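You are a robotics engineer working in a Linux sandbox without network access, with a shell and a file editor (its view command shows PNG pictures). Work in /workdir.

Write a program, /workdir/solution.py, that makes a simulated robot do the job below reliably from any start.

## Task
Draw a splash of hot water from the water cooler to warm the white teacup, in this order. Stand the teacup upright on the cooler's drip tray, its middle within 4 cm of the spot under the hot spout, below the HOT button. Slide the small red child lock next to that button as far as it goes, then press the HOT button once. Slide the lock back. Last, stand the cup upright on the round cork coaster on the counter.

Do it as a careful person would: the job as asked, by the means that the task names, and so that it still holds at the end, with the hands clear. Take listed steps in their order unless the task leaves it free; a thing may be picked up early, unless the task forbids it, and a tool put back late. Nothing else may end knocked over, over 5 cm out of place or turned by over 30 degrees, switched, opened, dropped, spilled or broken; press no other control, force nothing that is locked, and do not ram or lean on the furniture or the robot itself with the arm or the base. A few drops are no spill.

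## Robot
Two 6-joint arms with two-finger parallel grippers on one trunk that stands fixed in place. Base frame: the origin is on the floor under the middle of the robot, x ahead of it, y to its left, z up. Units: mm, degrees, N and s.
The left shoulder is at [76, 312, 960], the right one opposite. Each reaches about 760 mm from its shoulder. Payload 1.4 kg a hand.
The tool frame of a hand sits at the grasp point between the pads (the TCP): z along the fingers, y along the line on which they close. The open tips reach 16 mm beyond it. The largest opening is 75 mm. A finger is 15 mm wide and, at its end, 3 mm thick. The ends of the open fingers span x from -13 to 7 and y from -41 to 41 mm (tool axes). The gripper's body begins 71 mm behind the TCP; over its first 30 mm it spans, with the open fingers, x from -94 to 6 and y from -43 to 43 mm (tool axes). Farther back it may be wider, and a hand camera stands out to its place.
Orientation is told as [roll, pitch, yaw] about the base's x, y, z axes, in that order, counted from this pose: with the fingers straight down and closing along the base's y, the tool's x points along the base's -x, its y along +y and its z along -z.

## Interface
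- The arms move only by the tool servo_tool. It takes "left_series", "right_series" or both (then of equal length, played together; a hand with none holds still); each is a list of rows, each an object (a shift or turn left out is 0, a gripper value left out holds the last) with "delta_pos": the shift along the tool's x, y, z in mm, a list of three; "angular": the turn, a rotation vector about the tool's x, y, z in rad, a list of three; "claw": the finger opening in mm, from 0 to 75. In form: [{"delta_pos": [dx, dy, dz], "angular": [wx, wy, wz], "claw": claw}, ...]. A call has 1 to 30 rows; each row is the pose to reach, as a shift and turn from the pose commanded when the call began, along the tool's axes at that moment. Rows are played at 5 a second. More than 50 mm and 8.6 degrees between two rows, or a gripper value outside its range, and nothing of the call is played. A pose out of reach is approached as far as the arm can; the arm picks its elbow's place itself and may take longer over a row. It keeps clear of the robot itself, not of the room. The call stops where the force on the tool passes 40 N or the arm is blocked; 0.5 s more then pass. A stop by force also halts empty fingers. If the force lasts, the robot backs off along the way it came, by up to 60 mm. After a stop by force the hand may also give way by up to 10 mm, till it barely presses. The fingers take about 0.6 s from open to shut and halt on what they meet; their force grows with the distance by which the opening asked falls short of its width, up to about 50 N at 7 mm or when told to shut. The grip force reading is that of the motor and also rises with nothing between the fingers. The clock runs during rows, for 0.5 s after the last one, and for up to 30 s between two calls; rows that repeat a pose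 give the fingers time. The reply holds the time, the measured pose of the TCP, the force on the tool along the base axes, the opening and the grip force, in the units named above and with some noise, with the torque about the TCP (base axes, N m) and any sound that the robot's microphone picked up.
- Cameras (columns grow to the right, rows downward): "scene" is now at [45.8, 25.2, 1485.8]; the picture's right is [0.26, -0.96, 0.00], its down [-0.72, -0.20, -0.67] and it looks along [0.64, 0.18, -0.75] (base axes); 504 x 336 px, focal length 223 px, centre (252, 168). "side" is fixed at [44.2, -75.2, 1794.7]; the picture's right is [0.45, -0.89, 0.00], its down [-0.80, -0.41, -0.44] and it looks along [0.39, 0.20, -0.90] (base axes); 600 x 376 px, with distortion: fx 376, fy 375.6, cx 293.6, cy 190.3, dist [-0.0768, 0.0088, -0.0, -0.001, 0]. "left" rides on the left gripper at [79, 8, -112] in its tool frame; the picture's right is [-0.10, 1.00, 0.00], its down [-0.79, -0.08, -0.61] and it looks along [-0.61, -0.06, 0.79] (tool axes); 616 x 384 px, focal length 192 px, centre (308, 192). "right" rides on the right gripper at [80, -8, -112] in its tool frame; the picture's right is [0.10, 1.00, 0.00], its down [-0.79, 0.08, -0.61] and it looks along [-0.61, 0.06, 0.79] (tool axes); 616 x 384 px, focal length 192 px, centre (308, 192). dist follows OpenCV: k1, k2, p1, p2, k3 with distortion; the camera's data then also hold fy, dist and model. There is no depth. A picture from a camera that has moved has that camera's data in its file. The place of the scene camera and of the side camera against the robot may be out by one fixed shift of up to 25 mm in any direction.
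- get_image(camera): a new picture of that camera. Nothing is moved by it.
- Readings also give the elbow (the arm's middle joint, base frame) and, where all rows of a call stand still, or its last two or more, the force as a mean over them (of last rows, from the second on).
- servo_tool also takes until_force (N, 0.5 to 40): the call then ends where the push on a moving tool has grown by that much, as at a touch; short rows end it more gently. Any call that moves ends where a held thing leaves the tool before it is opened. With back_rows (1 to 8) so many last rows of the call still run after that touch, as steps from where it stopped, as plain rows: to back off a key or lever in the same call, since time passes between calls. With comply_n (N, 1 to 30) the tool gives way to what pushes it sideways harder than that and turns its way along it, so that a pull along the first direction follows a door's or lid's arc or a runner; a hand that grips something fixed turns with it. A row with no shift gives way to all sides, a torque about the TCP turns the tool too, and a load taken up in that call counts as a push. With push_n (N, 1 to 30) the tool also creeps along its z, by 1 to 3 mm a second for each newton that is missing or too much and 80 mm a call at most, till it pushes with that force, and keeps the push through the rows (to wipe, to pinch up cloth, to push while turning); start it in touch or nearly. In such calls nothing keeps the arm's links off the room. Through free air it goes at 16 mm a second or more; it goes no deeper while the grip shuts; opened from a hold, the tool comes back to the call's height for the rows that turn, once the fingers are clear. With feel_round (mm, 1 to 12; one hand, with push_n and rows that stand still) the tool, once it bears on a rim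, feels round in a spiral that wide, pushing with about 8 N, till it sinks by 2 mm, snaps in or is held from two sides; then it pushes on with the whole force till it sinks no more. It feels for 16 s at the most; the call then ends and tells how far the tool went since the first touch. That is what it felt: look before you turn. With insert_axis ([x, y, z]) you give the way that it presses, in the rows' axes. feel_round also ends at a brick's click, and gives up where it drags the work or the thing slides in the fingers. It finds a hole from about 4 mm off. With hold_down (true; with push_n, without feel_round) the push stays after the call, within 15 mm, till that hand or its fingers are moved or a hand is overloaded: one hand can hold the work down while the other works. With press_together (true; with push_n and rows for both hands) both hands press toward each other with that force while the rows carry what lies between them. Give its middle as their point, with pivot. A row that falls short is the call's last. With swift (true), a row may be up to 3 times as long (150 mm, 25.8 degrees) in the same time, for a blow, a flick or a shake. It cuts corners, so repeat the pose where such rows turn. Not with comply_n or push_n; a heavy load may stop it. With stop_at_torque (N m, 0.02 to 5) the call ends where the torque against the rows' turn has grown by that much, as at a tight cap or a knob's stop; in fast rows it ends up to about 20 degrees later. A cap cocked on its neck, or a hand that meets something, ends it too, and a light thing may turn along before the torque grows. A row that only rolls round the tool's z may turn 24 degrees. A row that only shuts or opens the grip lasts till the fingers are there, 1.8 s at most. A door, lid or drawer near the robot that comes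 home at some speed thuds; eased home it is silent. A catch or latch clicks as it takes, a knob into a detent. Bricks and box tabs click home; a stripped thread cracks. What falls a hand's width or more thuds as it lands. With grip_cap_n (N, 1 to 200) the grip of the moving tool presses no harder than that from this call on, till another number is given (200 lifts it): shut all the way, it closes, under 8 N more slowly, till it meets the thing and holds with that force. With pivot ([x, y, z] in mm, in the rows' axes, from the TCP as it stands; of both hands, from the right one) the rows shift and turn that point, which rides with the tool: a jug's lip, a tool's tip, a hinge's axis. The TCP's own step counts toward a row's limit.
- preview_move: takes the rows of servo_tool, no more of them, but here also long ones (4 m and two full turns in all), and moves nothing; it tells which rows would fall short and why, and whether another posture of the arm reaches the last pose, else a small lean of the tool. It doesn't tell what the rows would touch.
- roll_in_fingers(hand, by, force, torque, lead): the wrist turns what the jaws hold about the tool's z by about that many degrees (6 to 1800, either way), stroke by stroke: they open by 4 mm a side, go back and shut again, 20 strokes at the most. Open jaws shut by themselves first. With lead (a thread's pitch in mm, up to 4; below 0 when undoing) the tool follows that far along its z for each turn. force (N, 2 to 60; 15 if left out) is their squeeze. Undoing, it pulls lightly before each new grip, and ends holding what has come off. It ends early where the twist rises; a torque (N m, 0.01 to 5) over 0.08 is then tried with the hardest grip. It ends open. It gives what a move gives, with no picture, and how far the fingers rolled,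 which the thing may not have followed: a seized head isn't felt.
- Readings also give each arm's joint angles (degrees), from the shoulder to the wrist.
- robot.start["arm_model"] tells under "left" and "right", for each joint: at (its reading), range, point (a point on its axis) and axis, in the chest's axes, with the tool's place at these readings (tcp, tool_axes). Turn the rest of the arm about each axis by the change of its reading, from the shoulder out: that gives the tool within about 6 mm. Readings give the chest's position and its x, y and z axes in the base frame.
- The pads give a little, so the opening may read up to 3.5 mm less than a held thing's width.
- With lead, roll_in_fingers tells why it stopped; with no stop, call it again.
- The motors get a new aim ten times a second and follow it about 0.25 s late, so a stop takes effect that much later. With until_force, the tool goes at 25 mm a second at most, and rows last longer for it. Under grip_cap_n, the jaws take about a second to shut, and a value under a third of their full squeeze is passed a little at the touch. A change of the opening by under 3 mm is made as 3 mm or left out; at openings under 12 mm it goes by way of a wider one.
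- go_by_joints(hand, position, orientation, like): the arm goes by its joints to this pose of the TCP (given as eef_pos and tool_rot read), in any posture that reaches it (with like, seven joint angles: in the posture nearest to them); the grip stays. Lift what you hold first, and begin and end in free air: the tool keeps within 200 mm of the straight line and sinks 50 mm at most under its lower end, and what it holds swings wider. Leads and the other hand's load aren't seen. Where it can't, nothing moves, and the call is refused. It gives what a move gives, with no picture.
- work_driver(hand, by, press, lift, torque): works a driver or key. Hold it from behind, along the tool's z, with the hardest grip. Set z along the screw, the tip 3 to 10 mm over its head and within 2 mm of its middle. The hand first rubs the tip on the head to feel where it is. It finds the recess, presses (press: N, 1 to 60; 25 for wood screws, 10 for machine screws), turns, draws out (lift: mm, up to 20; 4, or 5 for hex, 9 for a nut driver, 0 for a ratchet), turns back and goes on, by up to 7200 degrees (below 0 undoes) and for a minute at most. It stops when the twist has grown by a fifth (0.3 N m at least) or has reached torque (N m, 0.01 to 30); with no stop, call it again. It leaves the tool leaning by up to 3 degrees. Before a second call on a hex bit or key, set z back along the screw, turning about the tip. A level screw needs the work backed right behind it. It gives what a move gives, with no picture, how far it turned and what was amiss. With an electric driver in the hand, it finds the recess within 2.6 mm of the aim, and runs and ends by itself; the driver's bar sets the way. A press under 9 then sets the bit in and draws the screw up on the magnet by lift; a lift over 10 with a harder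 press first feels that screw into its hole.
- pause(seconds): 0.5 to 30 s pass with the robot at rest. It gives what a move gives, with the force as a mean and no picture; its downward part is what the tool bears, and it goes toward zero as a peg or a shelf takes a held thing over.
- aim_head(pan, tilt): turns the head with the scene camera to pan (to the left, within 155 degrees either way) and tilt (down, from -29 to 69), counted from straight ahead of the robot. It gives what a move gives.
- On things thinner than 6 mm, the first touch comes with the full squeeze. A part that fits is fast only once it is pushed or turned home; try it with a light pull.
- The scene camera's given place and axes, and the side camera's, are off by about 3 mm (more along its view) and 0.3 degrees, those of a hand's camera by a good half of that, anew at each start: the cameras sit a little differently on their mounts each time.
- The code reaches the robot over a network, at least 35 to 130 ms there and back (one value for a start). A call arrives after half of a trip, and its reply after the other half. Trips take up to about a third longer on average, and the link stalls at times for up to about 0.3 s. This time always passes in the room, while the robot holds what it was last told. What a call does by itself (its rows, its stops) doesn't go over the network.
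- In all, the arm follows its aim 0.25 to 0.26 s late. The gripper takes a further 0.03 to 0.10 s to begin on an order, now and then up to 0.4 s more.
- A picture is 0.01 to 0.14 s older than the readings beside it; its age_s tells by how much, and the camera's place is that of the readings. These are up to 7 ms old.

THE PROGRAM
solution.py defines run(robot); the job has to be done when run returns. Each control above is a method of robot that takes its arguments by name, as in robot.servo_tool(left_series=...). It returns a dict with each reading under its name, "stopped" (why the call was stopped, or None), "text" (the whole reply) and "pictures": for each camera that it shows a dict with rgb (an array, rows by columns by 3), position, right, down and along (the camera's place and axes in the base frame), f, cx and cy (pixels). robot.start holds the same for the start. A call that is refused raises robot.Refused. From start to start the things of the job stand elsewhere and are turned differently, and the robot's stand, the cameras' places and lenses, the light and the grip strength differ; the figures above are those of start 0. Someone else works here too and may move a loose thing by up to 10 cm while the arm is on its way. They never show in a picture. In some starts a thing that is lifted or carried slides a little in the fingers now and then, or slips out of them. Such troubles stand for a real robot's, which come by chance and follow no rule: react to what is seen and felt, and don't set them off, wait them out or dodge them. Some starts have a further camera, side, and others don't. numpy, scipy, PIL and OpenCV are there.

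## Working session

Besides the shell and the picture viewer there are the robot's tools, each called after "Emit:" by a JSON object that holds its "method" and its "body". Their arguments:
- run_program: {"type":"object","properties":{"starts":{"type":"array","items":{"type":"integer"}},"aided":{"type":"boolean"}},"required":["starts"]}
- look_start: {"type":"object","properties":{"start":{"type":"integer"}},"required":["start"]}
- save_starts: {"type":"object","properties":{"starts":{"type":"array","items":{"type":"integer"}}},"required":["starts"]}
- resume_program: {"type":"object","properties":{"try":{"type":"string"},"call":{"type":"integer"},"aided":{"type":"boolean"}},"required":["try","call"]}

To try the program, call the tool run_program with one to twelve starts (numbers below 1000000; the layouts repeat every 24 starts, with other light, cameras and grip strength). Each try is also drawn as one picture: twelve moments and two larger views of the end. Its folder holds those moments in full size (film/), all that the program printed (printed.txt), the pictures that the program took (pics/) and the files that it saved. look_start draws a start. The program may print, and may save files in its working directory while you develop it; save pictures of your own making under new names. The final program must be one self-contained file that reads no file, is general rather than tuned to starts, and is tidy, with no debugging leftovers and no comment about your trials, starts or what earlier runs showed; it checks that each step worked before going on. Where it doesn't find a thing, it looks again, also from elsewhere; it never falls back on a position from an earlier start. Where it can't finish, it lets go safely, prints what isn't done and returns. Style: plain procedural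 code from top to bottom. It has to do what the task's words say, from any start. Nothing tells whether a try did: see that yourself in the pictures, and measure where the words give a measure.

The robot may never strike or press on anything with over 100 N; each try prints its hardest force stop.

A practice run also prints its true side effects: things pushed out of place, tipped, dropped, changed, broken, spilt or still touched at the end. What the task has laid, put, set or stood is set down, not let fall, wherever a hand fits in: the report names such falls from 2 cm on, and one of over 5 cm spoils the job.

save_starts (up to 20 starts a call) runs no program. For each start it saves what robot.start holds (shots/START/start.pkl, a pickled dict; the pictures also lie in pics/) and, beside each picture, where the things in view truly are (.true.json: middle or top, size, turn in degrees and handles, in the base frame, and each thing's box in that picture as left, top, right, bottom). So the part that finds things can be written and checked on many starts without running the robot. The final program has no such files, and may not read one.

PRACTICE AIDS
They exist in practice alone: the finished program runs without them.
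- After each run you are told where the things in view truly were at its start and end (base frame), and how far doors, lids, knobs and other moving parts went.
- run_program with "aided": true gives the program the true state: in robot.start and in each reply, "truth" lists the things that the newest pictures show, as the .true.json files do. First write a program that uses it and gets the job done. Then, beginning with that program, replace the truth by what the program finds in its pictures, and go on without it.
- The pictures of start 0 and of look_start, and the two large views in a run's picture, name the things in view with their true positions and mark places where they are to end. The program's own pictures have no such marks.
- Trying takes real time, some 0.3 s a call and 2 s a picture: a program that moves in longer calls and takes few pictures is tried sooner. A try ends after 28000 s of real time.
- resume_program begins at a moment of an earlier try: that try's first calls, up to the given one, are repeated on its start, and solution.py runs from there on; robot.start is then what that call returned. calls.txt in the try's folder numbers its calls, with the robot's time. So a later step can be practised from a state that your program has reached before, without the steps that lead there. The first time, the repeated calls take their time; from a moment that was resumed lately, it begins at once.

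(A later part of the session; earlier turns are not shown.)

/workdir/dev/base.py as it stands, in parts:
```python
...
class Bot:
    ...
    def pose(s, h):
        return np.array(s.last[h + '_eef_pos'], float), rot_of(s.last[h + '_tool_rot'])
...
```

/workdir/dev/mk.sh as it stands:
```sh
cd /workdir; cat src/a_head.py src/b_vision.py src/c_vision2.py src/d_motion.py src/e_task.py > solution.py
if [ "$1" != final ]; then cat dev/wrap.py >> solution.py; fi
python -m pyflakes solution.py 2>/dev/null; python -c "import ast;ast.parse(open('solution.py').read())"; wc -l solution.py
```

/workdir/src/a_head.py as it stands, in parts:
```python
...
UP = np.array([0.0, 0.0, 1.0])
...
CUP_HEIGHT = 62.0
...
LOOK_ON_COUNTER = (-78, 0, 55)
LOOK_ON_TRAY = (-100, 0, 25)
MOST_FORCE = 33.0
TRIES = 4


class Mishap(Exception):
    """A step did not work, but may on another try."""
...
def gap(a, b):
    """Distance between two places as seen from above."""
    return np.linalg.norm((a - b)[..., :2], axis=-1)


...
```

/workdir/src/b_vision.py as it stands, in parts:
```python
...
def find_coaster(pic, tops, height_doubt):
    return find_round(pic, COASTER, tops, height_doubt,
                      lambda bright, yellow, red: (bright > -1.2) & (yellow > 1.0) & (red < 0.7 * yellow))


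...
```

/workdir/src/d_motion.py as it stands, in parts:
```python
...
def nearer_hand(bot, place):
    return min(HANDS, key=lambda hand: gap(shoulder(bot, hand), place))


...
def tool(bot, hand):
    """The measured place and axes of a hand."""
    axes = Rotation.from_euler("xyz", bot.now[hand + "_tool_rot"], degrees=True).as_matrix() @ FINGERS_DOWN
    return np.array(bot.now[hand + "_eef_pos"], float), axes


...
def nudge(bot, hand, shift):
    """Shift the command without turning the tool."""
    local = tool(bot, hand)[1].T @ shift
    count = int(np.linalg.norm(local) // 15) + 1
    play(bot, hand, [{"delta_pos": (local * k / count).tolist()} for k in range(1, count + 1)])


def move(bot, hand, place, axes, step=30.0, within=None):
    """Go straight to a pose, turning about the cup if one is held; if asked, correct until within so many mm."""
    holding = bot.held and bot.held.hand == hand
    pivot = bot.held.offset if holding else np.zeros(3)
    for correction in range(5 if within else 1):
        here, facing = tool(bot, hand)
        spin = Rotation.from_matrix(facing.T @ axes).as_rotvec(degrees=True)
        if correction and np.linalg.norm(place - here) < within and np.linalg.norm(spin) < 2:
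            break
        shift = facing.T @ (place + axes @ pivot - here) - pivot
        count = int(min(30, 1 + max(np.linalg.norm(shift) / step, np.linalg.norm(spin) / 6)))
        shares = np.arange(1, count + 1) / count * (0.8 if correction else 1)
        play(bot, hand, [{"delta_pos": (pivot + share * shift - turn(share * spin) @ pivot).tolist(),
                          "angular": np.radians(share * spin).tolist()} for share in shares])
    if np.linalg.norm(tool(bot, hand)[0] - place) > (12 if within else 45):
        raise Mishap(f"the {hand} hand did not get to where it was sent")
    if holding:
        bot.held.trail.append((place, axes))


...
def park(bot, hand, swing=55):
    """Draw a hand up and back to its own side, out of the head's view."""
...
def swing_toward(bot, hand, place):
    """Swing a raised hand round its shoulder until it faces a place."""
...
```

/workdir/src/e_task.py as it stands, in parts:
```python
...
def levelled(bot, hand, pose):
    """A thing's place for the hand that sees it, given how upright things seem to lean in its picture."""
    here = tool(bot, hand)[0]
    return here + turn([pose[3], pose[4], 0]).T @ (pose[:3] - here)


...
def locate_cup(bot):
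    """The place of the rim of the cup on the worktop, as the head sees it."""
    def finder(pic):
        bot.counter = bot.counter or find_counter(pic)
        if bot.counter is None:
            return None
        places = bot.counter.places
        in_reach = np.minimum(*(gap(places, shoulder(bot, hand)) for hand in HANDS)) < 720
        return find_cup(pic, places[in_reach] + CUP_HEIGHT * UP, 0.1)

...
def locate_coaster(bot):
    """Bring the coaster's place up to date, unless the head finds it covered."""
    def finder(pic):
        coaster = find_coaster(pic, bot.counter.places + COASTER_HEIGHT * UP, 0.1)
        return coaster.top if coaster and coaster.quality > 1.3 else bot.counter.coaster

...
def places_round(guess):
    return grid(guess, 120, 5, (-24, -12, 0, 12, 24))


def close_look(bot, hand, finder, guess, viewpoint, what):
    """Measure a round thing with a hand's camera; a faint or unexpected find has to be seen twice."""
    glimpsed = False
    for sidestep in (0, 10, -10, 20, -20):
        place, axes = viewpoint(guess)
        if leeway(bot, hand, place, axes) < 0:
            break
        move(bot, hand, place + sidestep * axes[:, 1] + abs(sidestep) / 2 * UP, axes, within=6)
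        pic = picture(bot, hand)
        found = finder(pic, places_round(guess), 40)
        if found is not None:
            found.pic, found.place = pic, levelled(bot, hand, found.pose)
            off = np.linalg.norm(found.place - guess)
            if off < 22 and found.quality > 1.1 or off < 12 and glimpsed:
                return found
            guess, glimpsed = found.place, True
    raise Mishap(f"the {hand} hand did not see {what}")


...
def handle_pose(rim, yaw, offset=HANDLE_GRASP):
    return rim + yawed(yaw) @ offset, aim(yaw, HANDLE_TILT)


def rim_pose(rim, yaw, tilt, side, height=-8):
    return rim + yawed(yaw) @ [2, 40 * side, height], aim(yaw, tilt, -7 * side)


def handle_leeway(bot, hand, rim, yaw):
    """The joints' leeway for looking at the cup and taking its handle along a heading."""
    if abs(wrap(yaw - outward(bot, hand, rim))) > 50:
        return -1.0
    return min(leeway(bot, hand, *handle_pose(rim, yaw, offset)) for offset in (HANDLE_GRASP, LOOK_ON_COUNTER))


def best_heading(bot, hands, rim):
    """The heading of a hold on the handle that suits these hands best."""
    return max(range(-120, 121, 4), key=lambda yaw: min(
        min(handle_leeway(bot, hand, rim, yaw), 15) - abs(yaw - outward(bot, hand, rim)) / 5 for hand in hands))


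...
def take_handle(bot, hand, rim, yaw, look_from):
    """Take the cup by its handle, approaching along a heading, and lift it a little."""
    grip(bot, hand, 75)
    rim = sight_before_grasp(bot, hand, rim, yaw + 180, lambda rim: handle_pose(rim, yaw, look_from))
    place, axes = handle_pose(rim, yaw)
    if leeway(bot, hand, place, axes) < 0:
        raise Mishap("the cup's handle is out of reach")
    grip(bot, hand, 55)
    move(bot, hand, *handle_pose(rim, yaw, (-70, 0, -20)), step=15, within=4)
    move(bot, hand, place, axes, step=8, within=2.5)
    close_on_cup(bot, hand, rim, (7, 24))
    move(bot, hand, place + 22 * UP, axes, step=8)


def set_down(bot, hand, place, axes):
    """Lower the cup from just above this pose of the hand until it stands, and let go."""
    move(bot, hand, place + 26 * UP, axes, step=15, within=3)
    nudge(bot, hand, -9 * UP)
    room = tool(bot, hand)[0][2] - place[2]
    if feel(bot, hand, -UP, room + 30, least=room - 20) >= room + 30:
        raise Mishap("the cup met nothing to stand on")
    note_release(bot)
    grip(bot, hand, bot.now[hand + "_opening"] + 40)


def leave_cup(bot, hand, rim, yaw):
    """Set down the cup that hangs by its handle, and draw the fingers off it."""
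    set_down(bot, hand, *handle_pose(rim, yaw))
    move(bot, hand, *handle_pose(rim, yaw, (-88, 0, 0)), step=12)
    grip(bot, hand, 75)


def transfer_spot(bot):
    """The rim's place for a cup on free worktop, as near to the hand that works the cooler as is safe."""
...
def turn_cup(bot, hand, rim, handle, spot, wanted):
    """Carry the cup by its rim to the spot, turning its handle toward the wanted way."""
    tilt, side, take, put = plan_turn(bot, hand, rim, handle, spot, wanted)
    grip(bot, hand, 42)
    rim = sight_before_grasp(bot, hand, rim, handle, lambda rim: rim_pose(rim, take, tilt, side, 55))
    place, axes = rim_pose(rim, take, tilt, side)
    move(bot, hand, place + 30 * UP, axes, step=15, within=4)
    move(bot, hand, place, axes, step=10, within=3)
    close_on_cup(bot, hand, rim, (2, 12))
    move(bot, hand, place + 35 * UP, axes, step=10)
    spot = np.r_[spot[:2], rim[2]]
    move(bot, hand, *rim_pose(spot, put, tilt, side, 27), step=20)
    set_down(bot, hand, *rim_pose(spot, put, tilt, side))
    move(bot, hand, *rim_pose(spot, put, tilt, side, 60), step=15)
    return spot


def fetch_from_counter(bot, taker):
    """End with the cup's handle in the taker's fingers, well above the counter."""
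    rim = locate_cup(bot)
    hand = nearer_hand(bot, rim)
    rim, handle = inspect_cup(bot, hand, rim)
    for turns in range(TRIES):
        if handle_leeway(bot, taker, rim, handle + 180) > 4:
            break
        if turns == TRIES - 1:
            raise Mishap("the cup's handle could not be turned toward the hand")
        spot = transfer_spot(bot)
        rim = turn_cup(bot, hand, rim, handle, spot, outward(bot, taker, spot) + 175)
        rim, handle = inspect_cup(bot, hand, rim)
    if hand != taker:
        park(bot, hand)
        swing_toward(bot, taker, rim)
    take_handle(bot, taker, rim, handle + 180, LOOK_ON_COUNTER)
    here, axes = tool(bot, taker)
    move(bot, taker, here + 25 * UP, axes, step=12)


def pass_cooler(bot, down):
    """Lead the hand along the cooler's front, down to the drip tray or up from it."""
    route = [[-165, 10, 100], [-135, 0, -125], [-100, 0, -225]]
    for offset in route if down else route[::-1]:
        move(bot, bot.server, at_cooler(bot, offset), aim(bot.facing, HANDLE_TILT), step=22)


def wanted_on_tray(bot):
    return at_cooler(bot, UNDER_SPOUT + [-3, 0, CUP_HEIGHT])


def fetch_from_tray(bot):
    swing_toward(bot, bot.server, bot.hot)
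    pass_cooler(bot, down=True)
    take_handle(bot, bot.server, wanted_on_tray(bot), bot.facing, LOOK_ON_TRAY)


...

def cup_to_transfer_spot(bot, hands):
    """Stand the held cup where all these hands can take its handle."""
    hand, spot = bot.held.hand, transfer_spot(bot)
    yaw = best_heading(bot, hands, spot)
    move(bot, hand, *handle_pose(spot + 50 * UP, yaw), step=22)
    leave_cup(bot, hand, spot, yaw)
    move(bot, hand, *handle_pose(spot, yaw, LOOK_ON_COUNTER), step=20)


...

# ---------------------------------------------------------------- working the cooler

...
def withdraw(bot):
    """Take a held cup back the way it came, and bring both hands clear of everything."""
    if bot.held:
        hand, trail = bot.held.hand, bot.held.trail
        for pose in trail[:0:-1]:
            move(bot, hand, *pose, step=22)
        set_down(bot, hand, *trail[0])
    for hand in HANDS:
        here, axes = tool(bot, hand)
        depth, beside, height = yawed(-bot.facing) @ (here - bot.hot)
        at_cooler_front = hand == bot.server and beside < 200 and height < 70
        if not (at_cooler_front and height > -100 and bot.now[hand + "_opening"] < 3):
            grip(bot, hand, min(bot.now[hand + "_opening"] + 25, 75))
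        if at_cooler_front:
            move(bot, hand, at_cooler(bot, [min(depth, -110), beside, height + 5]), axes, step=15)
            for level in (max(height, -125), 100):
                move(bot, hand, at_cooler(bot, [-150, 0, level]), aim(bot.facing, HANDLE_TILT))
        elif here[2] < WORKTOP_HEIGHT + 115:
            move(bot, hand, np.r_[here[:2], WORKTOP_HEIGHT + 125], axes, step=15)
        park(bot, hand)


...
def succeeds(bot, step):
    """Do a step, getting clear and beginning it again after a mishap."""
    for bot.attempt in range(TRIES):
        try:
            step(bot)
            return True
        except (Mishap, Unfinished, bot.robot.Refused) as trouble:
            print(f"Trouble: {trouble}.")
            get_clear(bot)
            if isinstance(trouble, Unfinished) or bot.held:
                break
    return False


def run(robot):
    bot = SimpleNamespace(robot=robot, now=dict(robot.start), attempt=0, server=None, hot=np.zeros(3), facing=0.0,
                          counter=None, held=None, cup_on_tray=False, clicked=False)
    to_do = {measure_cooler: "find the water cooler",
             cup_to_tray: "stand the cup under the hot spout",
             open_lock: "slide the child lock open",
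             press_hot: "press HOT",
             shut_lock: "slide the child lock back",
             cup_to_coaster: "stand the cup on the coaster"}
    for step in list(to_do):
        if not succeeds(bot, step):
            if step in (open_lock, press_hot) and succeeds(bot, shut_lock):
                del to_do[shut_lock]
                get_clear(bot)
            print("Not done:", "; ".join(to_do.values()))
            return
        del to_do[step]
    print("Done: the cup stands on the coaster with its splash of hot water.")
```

```bash
cd /workdir && python - <<'EOF'
def sub(path, old, new):
    s=open(path).read()
    assert s.count(old)==1,(path,old,s.count(old))
    open(path,'w').write(s.replace(old,new))
a,d,e='src/a_head.py','src/d_motion.py','src/e_task.py'
sub(a,'''MOST_FORCE = 33.0
TRIES = 4
''','''CARRY_HEIGHT = 24.0
MOST_FORCE = 33.0
TRIES = 4
STEP_TRIES = 6
''')
sub(d,'''    """Go straight to a pose, turning about the cup if one is held; if asked, correct until within so many mm."""
    holding = bot.held and bot.held.hand == hand
    pivot = bot.held.offset if holding else np.zeros(3)
''','''    """Go straight to a pose, gently and turning about the cup if one is held; if asked, to within so many mm."""
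    holding = bot.held and bot.held.hand == hand
    pivot, step, turn_step = (bot.held.offset, min(step, 12), 4) if holding else (np.zeros(3), step, 6)
''')
sub(d,'''np.linalg.norm(spin) / 6)))''','''np.linalg.norm(spin) / turn_step)))''')
sub(e,'''    glimpsed = False
    for sidestep in''','''    glimpsed, level = False, guess[2]
    for sidestep in''')
sub(e,'''        found = finder(pic, places_round(guess), 40)
''','''        found = finder(pic, places_round(np.r_[guess[:2], level]), 40)
''')
sub(e,'''    """Take the cup by its handle, approaching along a heading, and lift it a little."""''','''    """Take the cup by its handle, approaching along a heading, and lift it a little; returns where its rim was."""''')
sub(e,'''    move(bot, hand, place + 22 * UP, axes, step=8)
''','''    move(bot, hand, place + CARRY_HEIGHT * UP, axes, step=8, within=5)
    return rim
''')
sub(e,'''    """Lower the cup from just above this pose of the hand until it stands, and let go."""
    move(bot, hand, place + 26 * UP, axes, step=15, within=3)
    nudge(bot, hand, -9 * UP)
''','''    """Carry the cup to just above this pose of the hand, lower it until it stands, and let go."""
    move(bot, hand, place + CARRY_HEIGHT * UP, axes, within=3)
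    nudge(bot, hand, -7 * UP)
''')
sub(e,'''    move(bot, hand, place + 35 * UP, axes, step=10)
    spot = np.r_[spot[:2], rim[2]]
    move(bot, hand, *rim_pose(spot, put, tilt, side, 27), step=20)
''','''    move(bot, hand, place + CARRY_HEIGHT * UP, axes, step=8, within=5)
    spot = np.r_[spot[:2], rim[2]]
''')
sub(e,'''    """End with the cup's handle in the taker's fingers, well above the counter."""''','''    """End with the cup's handle in the taker's fingers, just above the counter."""''')
sub(e,'''    take_handle(bot, taker, rim, handle + 180, LOOK_ON_COUNTER)
    here, axes = tool(bot, taker)
    move(bot, taker, here + 25 * UP, axes, step=12)
''','''    bot.rim_level[taker] = take_handle(bot, taker, rim, handle + 180, LOOK_ON_COUNTER)[2]
''')
sub(e,'''    pass_cooler(bot, down=True)
    take_handle(bot, bot.server, wanted_on_tray(bot), bot.facing, LOOK_ON_TRAY)
''','''    pass_cooler(bot, down=True)
    take_handle(bot, bot.server, wanted_on_tray(bot), bot.facing, LOOK_ON_TRAY)
''')
s=open(e).read()
i,j=s.index('def cup_to_transfer_spot'),s.index('# ---------------------------------------------------------------- working the cooler')
s=s[:i]+'''def pass_cup_on(bot, taker):
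    """Bring the cup from the drip tray to the counter, and stand it where the other hand can take its handle."""
    hand = bot.server
    spot = np.r_[transfer_spot(bot)[:2], bot.rim_level[hand]]
    yaw = best_heading(bot, [hand, taker], spot)
    fetch_from_tray(bot)
    pass_cooler(bot, down=False)
    leave_cup(bot, hand, spot + 5 * UP, yaw)
    move(bot, hand, *handle_pose(spot, yaw, LOOK_ON_COUNTER), step=20)
    park(bot, hand)


def measure_coaster(bot, hand, yaw):
    """Measure the coaster with the empty hand, unless the cup has come to cover it since that was last done."""
    top = bot.counter.coaster
    if bot.coaster is None or bot.cup_on_tray or gap(locate_cup(bot), top) > 95:
        swing_toward(bot, hand, top)
        bot.coaster = close_look(bot, hand, find_coaster, top,
                                 lambda top: handle_pose(top + CUP_HEIGHT * UP, yaw, LOOK_ON_COUNTER), "the coaster").place


def cup_to_coaster(bot):
    locate_coaster(bot)
    hand, rim = bot.server, bot.counter.coaster + CUP_HEIGHT * UP
    if handle_leeway(bot, hand, rim, best_heading(bot, [hand], rim)) < 12:
        hand = nearer_hand(bot, rim)
    if bot.cup_on_tray and hand != bot.server:
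        pass_cup_on(bot, hand)
    yaw = best_heading(bot, [hand], rim)
    measure_coaster(bot, hand, yaw)
    if bot.cup_on_tray:
        fetch_from_tray(bot)
        pass_cooler(bot, down=False)
    else:
        fetch_from_counter(bot, hand)
    rim = bot.coaster + CUP_HEIGHT * UP
    leave_cup(bot, hand, rim, yaw)
    cup = close_look(bot, hand, find_cup, rim, lambda rim: handle_pose(rim, yaw, LOOK_ON_COUNTER), "the cup")
    under = find_coaster(cup.pic, places_round(cup.top - CUP_HEIGHT * UP), 40)
    if under and (under.quality > 1.3 or gap(under.top, cup.top) < 70):
        bot.coaster = levelled(bot, hand, np.r_[under.top, cup.pose[3:]])
    if gap(cup.place, bot.coaster) > 20:
        raise Mishap("the cup does not stand in the middle of the coaster")
    park(bot, hand)


'''+s[j:]
open(e,'w').write(s)
sub(e,'''    for bot.attempt in range(TRIES):''','''    for bot.attempt in range(STEP_TRIES):''')
sub(e,'''counter=None, held=None, cup_on_tray=False, clicked=False)''','''counter=None, coaster=None, rim_level={}, held=None, cup_on_tray=False, clicked=False)''')
sub(e,'''            move(bot, hand, *pose, step=22)
        set_down''','''            move(bot, hand, *pose)
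        set_down''')
EOF
sh dev/mk.sh; python dev/an.py '015*,016*' | cut -c1-170
```

```text
1036 solution.py
015_start80 tray [-7.  1.] tilt 7 F (16, 'slide_lock') grips l5 r11 r11 l11 minq 1.31 looks 11 / 10 panel 5 heard []
015_start81 tray [-3. -4.] tilt 6 F (17, 'cup_to_coaster') grips l0 l5 r11 r11 l11 minq 1.20 looks 13 / 13 panel 5 heard []
015_start82 tray [-11.   4.] tilt 6 F (15, 'slide_lock') grips l5 r11 r11 l11 minq 1.11 looks 11 / 11 panel 5 heard []
015_start83 tray [-8. -5.] tilt 11 F (18, 'cup_to_coaster') grips l4 r13 r11 l11 minq 1.11 looks 12 / 11 panel 5 heard []
015_start84 tray [-5. -4.] tilt 8 F (16, 'cup_to_coaster') grips l5 r11 r11 l11 minq 1.26 looks 10 / 10 panel 5 heard []
015_start85 tray [-9. -5.] tilt 7 F (17, 'cup_to_coaster') grips l4 r11 r11 l11 minq 1.20 looks 11 / 10 panel 5 heard []
016_start86 tray [-6.  8.] tilt 7 F (15, 'leave_cup') grips l4 r11 r11 l11 minq 1.23 looks 14 / 12 panel 5 heard []
016_start87 tray [-6. -1.] tilt 4 F (16, 'slide_lock') grips l4 r13 r11 l15 l11 minq 1.19 looks 16 / 14 panel 5 heard []
016_start88 tray [-11.   9.] tilt 3 F (16, 'leave_cup') grips l4 r16 r11 l11 minq 1.19 looks 10 / 10 panel 5 heard []
016_start89 tray [-9. -3.] tilt 9 F (20, 'slide_lock') grips l5 r11 r11 l11 minq 1.06 looks 11 / 10 panel 5 heard []
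016_start90 tray [ -4. -12.] tilt 7 F (16, 'slide_lock') grips l5 r11 r11 l11 minq 1.26 looks 10 / 10 panel 5 heard []
016_start91 tray [ -6. -11.] tilt 7 F (18, 'cup_to_coaster') grips l4 r11 r11 l11 minq 1.13 looks 11 / 10 panel 5 heard []
016_start92 tray [-9.  5.] tilt 9 F (13, '_run_code') grips r5 r11 r11 minq 1.15 looks 8 / 8 panel 5 heard []
016_start93 tray [-10.  -5.] tilt 8 F (18, 'slide_lock') grips l4 r11 r11 l11 minq 1.27 looks 10 / 10 panel 5 heard []
016_start94 tray [-5.  1.] tilt 8 F (18, 'slide_lock') grips l4 r12 r11 l11 minq 1.13 looks 10 / 10 panel 5 heard []
016_start95 tray [ 8. 10.] tilt 58 F (18, 'fetch_from_counter') grips l4 r11 r11 r11 l11 l0 minq 0.86 looks 26 / 14 panel 5 heard []
```

Emit:
{"method": "run_program", "body": {"starts": [96,97,98,99,100,101,102,103,116,95], "aided": true}}

```text
start 96: the program ran to its end; ended at 319 s after 264 calls; force stops 0; side effects: none; picture: runs/017_start96/film.png
truly, at the start (base frame, mm): teacup middle [387.0, 227.0, 941.0], turned -80.0 degrees; tray under the hot spout top [585.0, -230.0, 600.0], turned -90.0 degrees; water cooler child lock middle [512.0, -165.0, 900.0], slid to -0.0 (shut 0.0, open 22.0); water cooler hot button middle [516.0, -230.0, 900.0], slid to -0.0 (shut 0.0, open 3.0); cork coaster middle [527.0, 378.0, 913.0], turned 36.0 degrees; water bill envelope middle [465.0, 550.0, 911.0], turned 20.0 degrees; power bill envelope middle [495.0, 570.0, 914.0], turned -10.0 degrees; dishwasher start button middle [316.0, 681.0, 815.0], slid to -0.0 (shut 0.0, open 3.0); dishwasher cancel button middle [316.0, 751.0, 815.0], slid to -0.0 (shut 0.0, open 3.0); end cabinet drawer middle [518.0, 379.0, 776.0], slid to 0.0 (shut 0.0, open 420.0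); empty five-gallon jug middle [690.0, -300.0, 1242.0], turned 0.0 degrees
truly, at the end (base frame, mm): teacup middle [525.0, 375.0, 947.0], turned -171.0 degrees; tray under the hot spout top [585.0, -230.0, 600.0], turned -90.0 degrees; water cooler child lock middle [512.0, -165.0, 900.0], slid to -0.0 (shut 0.0, open 22.0); water cooler hot button middle [516.0, -230.0, 900.0], slid to -0.0 (shut 0.0, open 3.0); cork coaster middle [527.0, 378.0, 913.0], turned 36.0 degrees; water bill envelope middle [465.0, 550.0, 911.0], turned 20.0 degrees; dishwasher start button middle [316.0, 681.0, 815.0], slid to -0.0 (shut 0.0, open 3.0); power bill envelope middle [495.0, 570.0, 914.0], turned -10.0 degrees; dishwasher cancel button middle [316.0, 751.0, 815.0], slid to -0.0 (shut 0.0, open 3.0); water cooler cold button middle [516.0, -350.0, 900.0], slid to -0.0 (shut 0.0, open 3.0); end cabinet drawer middle [518.0, 379.0, 776.0], slid to 0.0 (shut 0.0, open 420.0)
truly, parts that move: water cooler child lock slides from 0 (shut) to 22 (open) mm: -0 at the start, -0 to 22 on the way, -0 at the end; water cooler hot button slides from 0 (shut) to 3 (open) mm: -0 at the start, -0 to 3 on the way, -0 at the end; dishwasher start button slides from 0 (shut) to 3 (open) mm: -0 at the start, -0 to -0 on the way, -0 at the end; dishwasher cancel button slides from 0 (shut) to 3 (open) mm: -0 at the start, -0 to -0 on the way, -0 at the end; end cabinet drawer slides from 0 (shut) to 420 (open) mm: 0 at the start, 0 to 0 on the way, 0 at the end; water cooler cold button slides from 0 (shut) to 3 (open) mm: -0 at the start, -0 to -0 on the way, -0 at the end; water cooler door turns from 0 (shut) to 100 (open) degrees: 0 at the start, 0 to 0 on the way, 0 at the end
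Done: the cup stands on the coaster with its splash of hot water.

start 97: the program ran to its end; ended at 358 s after 291 calls; force stops 0; side effects: cork coaster h1 was pushed out of place; picture: runs/017_start97/film.png
truly, at the start (base frame, mm): teacup middle [379.0, 300.0, 941.0], turned 178.0 degrees; tray under the hot spout top [585.0, -180.0, 600.0], turned -90.0 degrees; water cooler child lock middle [512.0, -115.0, 900.0], slid to -0.0 (shut 0.0, open 22.0); water cooler hot button middle [516.0, -180.0, 900.0], slid to -0.0 (shut 0.0, open 3.0); cork coaster middle [469.0, 456.0, 913.0], turned 37.0 degrees; water cooler cold button middle [516.0, -300.0, 900.0], slid to -0.0 (shut 0.0, open 3.0); dishwasher start button middle [316.0, 731.0, 815.0], slid to -0.0 (shut 0.0, open 3.0); water bill envelope middle [510.0, 666.0, 911.0], turned 20.0 degrees; end cabinet drawer middle [518.0, 429.0, 776.0], slid to 0.0 (shut 0.0, open 420.0); power bill envelope middle [540.0, 686.0, 914.0], turned -10.0 degrees; dishwasher cancel button middle [316.0, 801.0, 815.0], slid to -0.0 (shut 0.0, open 3.0); empty five-gallon jug middle [690.0, -250.0, 1242.0], turned 0.0 degrees
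truly, at the end (base frame, mm): teacup middle [470.0, 465.0, 941.0], turned -159.0 degrees; tray under the hot spout top [585.0, -180.0, 600.0], turned -90.0 degrees; water cooler child lock middle [512.0, -115.0, 900.0], slid to -0.0 (shut 0.0, open 22.0); water cooler hot button middle [516.0, -180.0, 900.0], slid to -0.0 (shut 0.0, open 3.0); cork coaster middle [527.0, 523.0, 913.0], turned 35.0 degrees; dishwasher start button middle [316.0, 731.0, 815.0], slid to -0.0 (shut 0.0, open 3.0); water bill envelope middle [510.0, 666.0, 911.0], turned 20.0 degrees; power bill envelope middle [540.0, 686.0, 914.0], turned -10.0 degrees; water cooler cold button middle [516.0, -300.0, 900.0], slid to -0.0 (shut 0.0, open 3.0); end cabinet drawer middle [518.0, 429.0, 776.0], slid to 0.0 (shut 0.0, open 420.0)
truly, parts that move: water cooler child lock slides from 0 (shut) to 22 (open) mm: -0 at the start, -0 to 22 on the way, -0 at the end; water cooler hot button slides from 0 (shut) to 3 (open) mm: -0 at the start, -0 to 3 on the way, -0 at the end; water cooler cold button slides from 0 (shut) to 3 (open) mm: -0 at the start, -0 to -0 on the way, -0 at the end; dishwasher start button slides from 0 (shut) to 3 (open) mm: -0 at the start, -0 to -0 on the way, -0 at the end; end cabinet drawer slides from 0 (shut) to 420 (open) mm: 0 at the start, 0 to 0 on the way, 0 at the end; dishwasher cancel button slides from 0 (shut) to 3 (open) mm: -0 at the start, -0 to -0 on the way, -0 at the end; water cooler door turns from 0 (shut) to 100 (open) degrees: 0 at the start, 0 to 0 on the way, 0 at the end
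Done: the cup stands on the coaster with its splash of hot water.

start 98: the program ran to its end; ended at 345 s after 276 calls; force stops 0; side effects: none; picture: runs/017_start98/film.png
truly, at the start (base frame, mm): teacup middle [490.0, 311.0, 941.0], turned 170.0 degrees; tray under the hot spout top [585.0, -180.0, 600.0], turned -90.0 degrees; water cooler child lock middle [512.0, -115.0, 900.0], slid to -0.0 (shut 0.0, open 22.0); water cooler hot button middle [516.0, -180.0, 900.0], slid to -0.0 (shut 0.0, open 3.0); cork coaster middle [366.0, 494.0, 913.0], turned 137.0 degrees; water cooler cold button middle [516.0, -300.0, 900.0], slid to -0.0 (shut 0.0, open 3.0); water bill envelope middle [510.0, 655.0, 911.0], turned 20.0 degrees; dishwasher start button middle [316.0, 731.0, 815.0], slid to -0.0 (shut 0.0, open 3.0); end cabinet drawer middle [518.0, 429.0, 776.0], slid to 0.0 (shut 0.0, open 420.0); power bill envelope middle [540.0, 675.0, 914.0], turned -10.0 degrees; dishwasher cancel button middle [316.0, 801.0, 815.0], slid to -0.0 (shut 0.0, open 3.0); empty five-gallon jug middle [690.0, -250.0, 1242.0], turned 0.0 degrees
truly, at the end (base frame, mm): teacup middle [360.0, 494.0, 947.0], turned -150.0 degrees; tray under the hot spout top [585.0, -180.0, 600.0], turned -90.0 degrees; water cooler child lock middle [512.0, -115.0, 900.0], slid to -0.0 (shut 0.0, open 22.0); water cooler hot button middle [516.0, -180.0, 900.0], slid to -0.0 (shut 0.0, open 3.0); cork coaster middle [366.0, 494.0, 913.0], turned 138.0 degrees; dishwasher start button middle [316.0, 731.0, 815.0], slid to -0.0 (shut 0.0, open 3.0); water bill envelope middle [510.0, 655.0, 911.0], turned 20.0 degrees; dishwasher cancel button middle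 [316.0, 801.0, 815.0], slid to -0.0 (shut 0.0, open 3.0); power bill envelope middle [540.0, 675.0, 914.0], turned -10.0 degrees; water cooler cold button middle [516.0, -300.0, 900.0], slid to -0.0 (shut 0.0, open 3.0); end cabinet drawer middle [518.0, 429.0, 776.0], slid to 0.0 (shut 0.0, open 420.0)
truly, parts that move: water cooler child lock slides from 0 (shut) to 22 (open) mm: -0 at the start, -0 to 22 on the way, -0 at the end; water cooler hot button slides from 0 (shut) to 3 (open) mm: -0 at the start, -0 to 3 on the way, -0 at the end; water cooler cold button slides from 0 (shut) to 3 (open) mm: -0 at the start, -0 to -0 on the way, -0 at the end; dishwasher start button slides from 0 (shut) to 3 (open) mm: -0 at the start, -0 to -0 on the way, -0 at the end; end cabinet drawer slides from 0 (shut) to 420 (open) mm: 0 at the start, 0 to 0 on the way, 0 at the end; dishwasher cancel button slides from 0 (shut) to 3 (open) mm: -0 at the start, -0 to -0 on the way, -0 at the end; water cooler door turns from 0 (shut) to 100 (open) degrees: 0 at the start, 0 to 0 on the way, 0 at the end
Done: the cup stands on the coaster with its splash of hot water.

start 99: the program ran to its end; ended at 372 s after 297 calls; force stops 0; side effects: none; picture: runs/017_start99/film.png
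truly, at the start (base frame, mm): teacup middle [564.0, 272.0, 941.0], turned 6.0 degrees; tray under the hot spout top [585.0, -180.0, 600.0], turned -90.0 degrees; water cooler child lock middle [512.0, -115.0, 900.0], slid to -0.0 (shut 0.0, open 22.0); water cooler hot button middle [516.0, -180.0, 900.0], slid to -0.0 (shut 0.0, open 3.0); cork coaster middle [455.0, 441.0, 913.0], turned 176.0 degrees; water cooler cold button middle [516.0, -300.0, 900.0], slid to -0.0 (shut 0.0, open 3.0); dishwasher start button middle [316.0, 731.0, 815.0], slid to -0.0 (shut 0.0, open 3.0); water bill envelope middle [547.0, 600.0, 911.0], turned 20.0 degrees; end cabinet drawer middle [518.0, 429.0, 776.0], slid to 0.0 (shut 0.0, open 420.0); power bill envelope middle [577.0, 620.0, 914.0], turned -10.0 degrees; dishwasher cancel button middle [316.0, 801.0, 815.0], slid to -0.0 (shut 0.0, open 3.0); empty five-gallon jug middle [690.0, -250.0, 1242.0], turned 0.0 degrees
truly, at the end (base frame, mm): teacup middle [450.0, 439.0, 947.0], turned -165.0 degrees; tray under the hot spout top [585.0, -180.0, 600.0], turned -90.0 degrees; water cooler child lock middle [512.0, -115.0, 900.0], slid to -0.0 (shut 0.0, open 22.0); water cooler hot button middle [516.0, -180.0, 900.0], slid to -0.0 (shut 0.0, open 3.0); cork coaster middle [455.0, 441.0, 913.0], turned 176.0 degrees; dishwasher start button middle [316.0, 731.0, 815.0], slid to -0.0 (shut 0.0, open 3.0); water bill envelope middle [547.0, 600.0, 911.0], turned 20.0 degrees; dishwasher cancel button middle [316.0, 801.0, 815.0], slid to -0.0 (shut 0.0, open 3.0); power bill envelope middle [577.0, 620.0, 914.0], turned -10.0 degrees; end cabinet drawer middle [518.0, 429.0, 776.0], slid to 0.0 (shut 0.0, open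 420.0); water cooler cold button middle [516.0, -300.0, 900.0], slid to -0.0 (shut 0.0, open 3.0)
truly, parts that move: water cooler child lock slides from 0 (shut) to 22 (open) mm: -0 at the start, -0 to 22 on the way, -0 at the end; water cooler hot button slides from 0 (shut) to 3 (open) mm: -0 at the start, -0 to 3 on the way, -0 at the end; water cooler cold button slides from 0 (shut) to 3 (open) mm: -0 at the start, -0 to -0 on the way, -0 at the end; dishwasher start button slides from 0 (shut) to 3 (open) mm: -0 at the start, -0 to -0 on the way, -0 at the end; end cabinet drawer slides from 0 (shut) to 420 (open) mm: 0 at the start, 0 to 0 on the way, 0 at the end; dishwasher cancel button slides from 0 (shut) to 3 (open) mm: -0 at the start, -0 to -0 on the way, -0 at the end; water cooler door turns from 0 (shut) to 100 (open) degrees: 0 at the start, 0 to 0 on the way, 0 at the end
Done: the cup stands on the coaster with its splash of hot water.

start 100: the program ran to its end; ended at 349 s after 280 calls; force stops 0; side effects: none; picture: runs/017_start100/film.png
truly, at the start (base frame, mm): teacup middle [361.0, 267.0, 941.0], turned 94.0 degrees; tray under the hot spout top [585.0, -230.0, 600.0], turned -90.0 degrees; water cooler child lock middle [512.0, -165.0, 900.0], slid to -0.0 (shut 0.0, open 22.0); water cooler hot button middle [516.0, -230.0, 900.0], slid to -0.0 (shut 0.0, open 3.0); cork coaster middle [576.0, 243.0, 913.0], turned -52.0 degrees; dishwasher start button middle [316.0, 681.0, 815.0], slid to -0.0 (shut 0.0, open 3.0); water bill envelope middle [568.0, 550.0, 911.0], turned 20.0 degrees; dishwasher cancel button middle [316.0, 751.0, 815.0], slid to -0.0 (shut 0.0, open 3.0); end cabinet drawer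 middle [518.0, 379.0, 776.0], slid to 0.0 (shut 0.0, open 420.0); power bill envelope middle [598.0, 570.0, 914.0], turned -10.0 degrees; empty five-gallon jug middle [690.0, -300.0, 1242.0], turned 0.0 degrees
truly, at the end (base frame, mm): teacup middle [576.0, 240.0, 947.0], turned 177.0 degrees; tray under the hot spout top [585.0, -230.0, 600.0], turned -90.0 degrees; water cooler child lock middle [512.0, -165.0, 900.0], slid to -0.0 (shut 0.0, open 22.0); water cooler hot button middle [516.0, -230.0, 900.0], slid to -0.0 (shut 0.0, open 3.0); cork coaster middle [576.0, 243.0, 913.0], turned -52.0 degrees; dishwasher start button middle [316.0, 681.0, 815.0], slid to -0.0 (shut 0.0, open 3.0); dishwasher cancel button middle [316.0, 751.0, 815.0], slid to -0.0 (shut 0.0, open 3.0); water cooler cold button middle [516.0, -350.0, 900.0], slid to -0.0 (shut 0.0, open 3.0); water bill envelope middle [568.0, 550.0, 911.0], turned 20.0 degrees; power bill envelope middle [598.0, 570.0, 914.0], turned -10.0 degrees; end cabinet drawer middle [518.0, 379.0, 776.0], slid to 0.0 (shut 0.0, open 420.0)
truly, parts that move: water cooler child lock slides from 0 (shut) to 22 (open) mm: -0 at the start, -0 to 22 on the way, -0 at the end; water cooler hot button slides from 0 (shut) to 3 (open) mm: -0 at the start, -0 to 3 on the way, -0 at the end; dishwasher start button slides from 0 (shut) to 3 (open) mm: -0 at the start, -0 to -0 on the way, -0 at the end; dishwasher cancel button slides from 0 (shut) to 3 (open) mm: -0 at the start, -0 to -0 on the way, -0 at the end; end cabinet drawer slides from 0 (shut) to 420 (open) mm: 0 at the start, 0 to 0 on the way, 0 at the end; water cooler cold button slides from 0 (shut) to 3 (open) mm: -0 at the start, -0 to -0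 on the way, -0 at the end; water cooler door turns from 0 (shut) to 100 (open) degrees: 0 at the start, 0 to 0 on the way, 0 at the end
Done: the cup stands on the coaster with its splash of hot water.

start 101: the program ran to its end; ended at 355 s after 275 calls; force stops 0; side effects: none; picture: runs/017_start101/film.png
truly, at the start (base frame, mm): teacup middle [478.0, 262.0, 941.0], turned -150.0 degrees; tray under the hot spout top [585.0, -180.0, 600.0], turned -90.0 degrees; water cooler child lock middle [512.0, -115.0, 900.0], slid to -0.0 (shut 0.0, open 22.0); water cooler hot button middle [516.0, -180.0, 900.0], slid to -0.0 (shut 0.0, open 3.0); cork coaster middle [490.0, 432.0, 913.0], turned 60.0 degrees; water cooler cold button middle [516.0, -300.0, 900.0], slid to -0.0 (shut 0.0, open 3.0); water bill envelope middle [441.0, 600.0, 911.0], turned 20.0 degrees; power bill envelope middle [471.0, 620.0, 914.0], turned -10.0 degrees; dishwasher start button middle [316.0, 731.0, 815.0], slid to -0.0 (shut 0.0, open 3.0); end cabinet drawer middle [518.0, 429.0, 776.0], slid to 0.0 (shut 0.0, open 420.0); dishwasher cancel button middle [316.0, 801.0, 815.0], slid to -0.0 (shut 0.0, open 3.0); empty five-gallon jug middle [690.0, -250.0, 1242.0], turned 0.0 degrees
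truly, at the end (base frame, mm): teacup middle [486.0, 425.0, 947.0], turned -159.0 degrees; tray under the hot spout top [585.0, -180.0, 600.0], turned -90.0 degrees; water cooler child lock middle [512.0, -115.0, 900.0], slid to -0.0 (shut 0.0, open 22.0); water cooler hot button middle [516.0, -180.0, 900.0], slid to -0.0 (shut 0.0, open 3.0); cork coaster middle [490.0, 432.0, 913.0], turned 60.0 degrees; water bill envelope middle [441.0, 600.0, 911.0], turned 20.0 degrees; power bill envelope middle [471.0, 620.0, 914.0], turned -10.0 degrees; dishwasher start button middle [316.0, 731.0, 815.0], slid to -0.0 (shut 0.0, open 3.0); dishwasher cancel button middle [316.0, 801.0, 815.0], slid to -0.0 (shut 0.0, open 3.0); water cooler cold button middle [516.0, -300.0, 900.0], slid to -0.0 (shut 0.0, open 3.0); end cabinet drawer middle [518.0, 429.0, 776.0], slid to 0.0 (shut 0.0, open 420.0)
truly, parts that move: water cooler child lock slides from 0 (shut) to 22 (open) mm: -0 at the start, -0 to 22 on the way, -0 at the end; water cooler hot button slides from 0 (shut) to 3 (open) mm: -0 at the start, -0 to 3 on the way, -0 at the end; water cooler cold button slides from 0 (shut) to 3 (open) mm: -0 at the start, -0 to -0 on the way, -0 at the end; dishwasher start button slides from 0 (shut) to 3 (open) mm: -0 at the start, -0 to -0 on the way, -0 at the end; end cabinet drawer slides from 0 (shut) to 420 (open) mm: 0 at the start, 0 to 0 on the way, 0 at the end; dishwasher cancel button slides from 0 (shut) to 3 (open) mm: -0 at the start, -0 to -0 on the way, -0 at the end; water cooler door turns from 0 (shut) to 100 (open) degrees: 0 at the start, 0 to 0 on the way, 0 at the end
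Done: the cup stands on the coaster with its splash of hot water.

start 102: the program ran to its end; ended at 327 s after 270 calls; force stops 0; side effects: none; picture: runs/017_start102/film.png
truly, at the start (base frame, mm): teacup middle [429.0, 207.0, 941.0], turned -81.0 degrees; tray under the hot spout top [585.0, -230.0, 600.0], turned -90.0 degrees; water cooler child lock middle [512.0, -165.0, 900.0], slid to -0.0 (shut 0.0, open 22.0); water cooler hot button middle [516.0, -230.0, 900.0], slid to -0.0 (shut 0.0, open 3.0); cork coaster middle [420.0, 417.0, 913.0], turned 134.0 degrees; dishwasher start button middle [316.0, 681.0, 815.0], slid to -0.0 (shut 0.0, open 3.0); water bill envelope middle [510.0, 583.0, 911.0], turned 20.0 degrees; power bill envelope middle [540.0, 603.0, 914.0], turned -10.0 degrees; dishwasher cancel button middle [316.0, 751.0, 815.0], slid to -0.0 (shut 0.0, open 3.0); end cabinet drawer middle [518.0, 379.0, 776.0], slid to 0.0 (shut 0.0, open 420.0); empty five-gallon jug middle [690.0, -300.0, 1242.0], turned 0.0 degrees
truly, at the end (base frame, mm): teacup middle [418.0, 419.0, 947.0], turned -162.0 degrees; tray under the hot spout top [585.0, -230.0, 600.0], turned -90.0 degrees; water cooler child lock middle [512.0, -165.0, 900.0], slid to -0.0 (shut 0.0, open 22.0); water cooler hot button middle [516.0, -230.0, 900.0], slid to -0.0 (shut 0.0, open 3.0); cork coaster middle [420.0, 417.0, 913.0], turned 134.0 degrees; dishwasher start button middle [316.0, 681.0, 815.0], slid to -0.0 (shut 0.0, open 3.0); water bill envelope middle [510.0, 583.0, 911.0], turned 20.0 degrees; dishwasher cancel button middle [316.0, 751.0, 815.0], slid to -0.0 (shut 0.0, open 3.0); water cooler cold button middle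 [516.0, -350.0, 900.0], slid to -0.0 (shut 0.0, open 3.0); power bill envelope middle [540.0, 603.0, 914.0], turned -10.0 degrees
truly, parts that move: water cooler child lock slides from 0 (shut) to 22 (open) mm: -0 at the start, -0 to 22 on the way, -0 at the end; water cooler hot button slides from 0 (shut) to 3 (open) mm: -0 at the start, -0 to 3 on the way, -0 at the end; dishwasher start button slides from 0 (shut) to 3 (open) mm: -0 at the start, -0 to -0 on the way, -0 at the end; dishwasher cancel button slides from 0 (shut) to 3 (open) mm: -0 at the start, -0 to -0 on the way, -0 at the end; end cabinet drawer slides from 0 (shut) to 420 (open) mm: 0 at the start, 0 to 0 on the way, 0 at the end; water cooler cold button slides from 0 (shut) to 3 (open) mm: -0 at the start, -0 to -0 on the way, -0 at the end; water cooler door turns from 0 (shut) to 100 (open) degrees: 0 at the start, 0 to 0 on the way, 0 at the end
Done: the cup stands on the coaster with its splash of hot water.

start 103: the program ran to its end; ended at 339 s after 266 calls; force stops 0; side effects: none; picture: runs/017_start103/film.png
truly, at the start (base frame, mm): teacup middle [389.0, 271.0, 941.0], turned 85.0 degrees; tray under the hot spout top [585.0, -180.0, 600.0], turned -90.0 degrees; water cooler child lock middle [512.0, -115.0, 900.0], slid to -0.0 (shut 0.0, open 22.0); water cooler hot button middle [516.0, -180.0, 900.0], slid to -0.0 (shut 0.0, open 3.0); cork coaster middle [406.0, 453.0, 913.0], turned 96.0 degrees; water cooler cold button middle [516.0, -300.0, 900.0], slid to -0.0 (shut 0.0, open 3.0); dishwasher start button middle [316.0, 731.0, 815.0], slid to -0.0 (shut 0.0, open 3.0); water bill envelope middle [570.0, 600.0, 911.0], turned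 20.0 degrees; end cabinet drawer middle [518.0, 429.0, 776.0], slid to 0.0 (shut 0.0, open 420.0); dishwasher cancel button middle [316.0, 801.0, 815.0], slid to -0.0 (shut 0.0, open 3.0); power bill envelope middle [600.0, 620.0, 914.0], turned -10.0 degrees; empty five-gallon jug middle [690.0, -250.0, 1242.0], turned 0.0 degrees
truly, at the end (base frame, mm): teacup middle [399.0, 447.0, 947.0], turned -156.0 degrees; tray under the hot spout top [585.0, -180.0, 600.0], turned -90.0 degrees; water cooler child lock middle [512.0, -115.0, 900.0], slid to -0.0 (shut 0.0, open 22.0); water cooler hot button middle [516.0, -180.0, 900.0], slid to -0.0 (shut 0.0, open 3.0); cork coaster middle [406.0, 453.0, 913.0], turned 96.0 degrees; dishwasher start button middle [316.0, 731.0, 815.0], slid to -0.0 (shut 0.0, open 3.0); dishwasher cancel button middle [316.0, 801.0, 815.0], slid to -0.0 (shut 0.0, open 3.0); water bill envelope middle [570.0, 600.0, 911.0], turned 20.0 degrees; water cooler cold button middle [516.0, -300.0, 900.0], slid to -0.0 (shut 0.0, open 3.0); end cabinet drawer middle [518.0, 429.0, 776.0], slid to 0.0 (shut 0.0, open 420.0); power bill envelope middle [600.0, 620.0, 914.0], turned -10.0 degrees
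truly, parts that move: water cooler child lock slides from 0 (shut) to 22 (open) mm: -0 at the start, -0 to 22 on the way, -0 at the end; water cooler hot button slides from 0 (shut) to 3 (open) mm: -0 at the start, -0 to 3 on the way, -0 at the end; water cooler cold button slides from 0 (shut) to 3 (open) mm: -0 at the start, -0 to -0 on the way, -0 at the end; dishwasher start button slides from 0 (shut) to 3 (open) mm: -0 at the start, -0 to -0 on the way, -0 at the end; end cabinet drawer slides from 0 (shut) to 420 (open) mm: 0 at the start, 0 to 0 on the way, 0 at the end; dishwasher cancel button slides from 0 (shut) to 3 (open) mm: -0 at the start, -0 to -0 on the way, -0 at the end; water cooler door turns from 0 (shut) to 100 (open) degrees: 0 at the start, 0 to 0 on the way, 0 at the end
Done: the cup stands on the coaster with its splash of hot water.

start 116: the program ran to its end; ended at 174 s after 138 calls; force stops 0; side effects: teacup tipped; teacup was dropped, not set down; picture: runs/017_start116/film.png
truly, at the start (base frame, mm): teacup middle [434.0, -291.0, 941.0], turned 116.0 degrees; tray under the hot spout top [286.0, -753.0, 600.0], turned -135.0 degrees; water cooler child lock middle [281.0, -656.0, 900.0], slid to -0.0 (shut 0.0, open 22.0); water cooler hot button middle [238.0, -704.0, 900.0], slid to -0.0 (shut 0.0, open 3.0); cork coaster middle [600.0, -142.0, 913.0], turned 140.0 degrees; water cooler cold button middle [153.0, -789.0, 900.0], slid to -0.0 (shut 0.0, open 3.0); dishwasher start button middle [740.0, 81.0, 815.0], slid to -0.0 (shut 0.0, open 3.0); dishwasher cancel button middle [790.0, 131.0, 815.0], slid to -0.0 (shut 0.0, open 3.0)
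truly, at the end (base frame, mm): teacup middle [369.0, -418.0, 29.0], turned 156.0 degrees; tray under the hot spout top [286.0, -753.0, 600.0], turned -135.0 degrees; water cooler child lock middle [281.0, -656.0, 900.0], slid to -0.0 (shut 0.0, open 22.0); water cooler hot button middle [238.0, -704.0, 900.0], slid to -0.0 (shut 0.0, open 3.0); cork coaster middle [600.0, -142.0, 913.0], turned 140.0 degrees; water cooler cold button middle [153.0, -789.0, 900.0], slid to -0.0 (shut 0.0, open 3.0); empty five-gallon jug middle [311.0, -877.0, 1242.0], turned -45.0 degrees
truly, parts that move: water cooler child lock slides from 0 (shut) to 22 (open) mm: -0 at the start, -0 to -0 on the way, -0 at the end; water cooler hot button slides from 0 (shut) to 3 (open) mm: -0 at the start, -0 to -0 on the way, -0 at the end; water cooler cold button slides from 0 (shut) to 3 (open) mm: -0 at the start, -0 to -0 on the way, -0 at the end; dishwasher start button slides from 0 (shut) to 3 (open) mm: -0 at the start, -0 to -0 on the way, -0 at the end; dishwasher cancel button slides from 0 (shut) to 3 (open) mm: -0 at the start, -0 to -0 on the way, -0 at the end; end cabinet drawer slides from 0 (shut) to 420 (open) mm: 0 at the start, 0 to 0 on the way, 0 at the end
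Trouble: the cup slipped out of the fingers.
Trouble: the upright cup by the coaster cannot be seen.
Not done: stand the cup under the hot spout; slide the child lock open; press HOT; slide the child lock back; stand the cup on the coaster

start 95: the program ran to its end; ended at 342 s after 271 calls; force stops 0; side effects: none; picture: runs/017_start95/film.png
truly, at the start (base frame, mm): teacup middle [472.0, 257.0, 941.0], turned -107.0 degrees; tray under the hot spout top [585.0, -180.0, 600.0], turned -90.0 degrees; water cooler child lock middle [512.0, -115.0, 900.0], slid to -0.0 (shut 0.0, open 22.0); water cooler hot button middle [516.0, -180.0, 900.0], slid to -0.0 (shut 0.0, open 3.0); cork coaster middle [559.0, 411.0, 913.0], turned -117.0 degrees; water cooler cold button middle [516.0, -300.0, 900.0], slid to -0.0 (shut 0.0, open 3.0); dishwasher start button middle [316.0, 731.0, 815.0], slid to -0.0 (shut 0.0, open 3.0); water bill envelope middle [510.0, 666.0, 911.0], turned 20.0 degrees; end cabinet drawer middle [518.0, 429.0, 776.0], slid to 0.0 (shut 0.0, open 420.0); power bill envelope middle [540.0, 686.0, 914.0], turned -10.0 degrees; dishwasher cancel button middle [316.0, 801.0, 815.0], slid to -0.0 (shut 0.0, open 3.0); empty five-gallon jug middle [690.0, -250.0, 1242.0], turned 0.0 degrees
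truly, at the end (base frame, mm): teacup middle [554.0, 411.0, 947.0], turned -169.0 degrees; tray under the hot spout top [585.0, -180.0, 600.0], turned -90.0 degrees; water cooler child lock middle [512.0, -115.0, 900.0], slid to -0.0 (shut 0.0, open 22.0); water cooler hot button middle [516.0, -180.0, 900.0], slid to -0.0 (shut 0.0, open 3.0); cork coaster middle [559.0, 411.0, 913.0], turned -117.0 degrees; dishwasher start button middle [316.0, 731.0, 815.0], slid to -0.0 (shut 0.0, open 3.0); water bill envelope middle [510.0, 666.0, 911.0], turned 20.0 degrees; power bill envelope middle [540.0, 686.0, 914.0], turned -10.0 degrees; water cooler cold button middle [516.0, -300.0, 900.0], slid to -0.0 (shut 0.0, open 3.0); end cabinet drawer middle [518.0, 429.0, 776.0], slid to 0.0 (shut 0.0, open 420.0)
truly, parts that move: water cooler child lock slides from 0 (shut) to 22 (open) mm: -0 at the start, -0 to 22 on the way, -0 at the end; water cooler hot button slides from 0 (shut) to 3 (open) mm: -0 at the start, -0 to 3 on the way, -0 at the end; water cooler cold button slides from 0 (shut) to 3 (open) mm: -0 at the start, -0 to -0 on the way, -0 at the end; dishwasher start button slides from 0 (shut) to 3 (open) mm: -0 at the start, -0 to -0 on the way, -0 at the end; end cabinet drawer slides from 0 (shut) to 420 (open) mm: 0 at the start, 0 to 0 on the way, 0 at the end; dishwasher cancel button slides from 0 (shut) to 3 (open) mm: -0 at the start, -0 to -0 on the way, -0 at the end; water cooler door turns from 0 (shut) to 100 (open) degrees: 0 at the start, 0 to 0 on the way, 0 at the end
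Done: the cup stands on the coaster with its splash of hot water.
```

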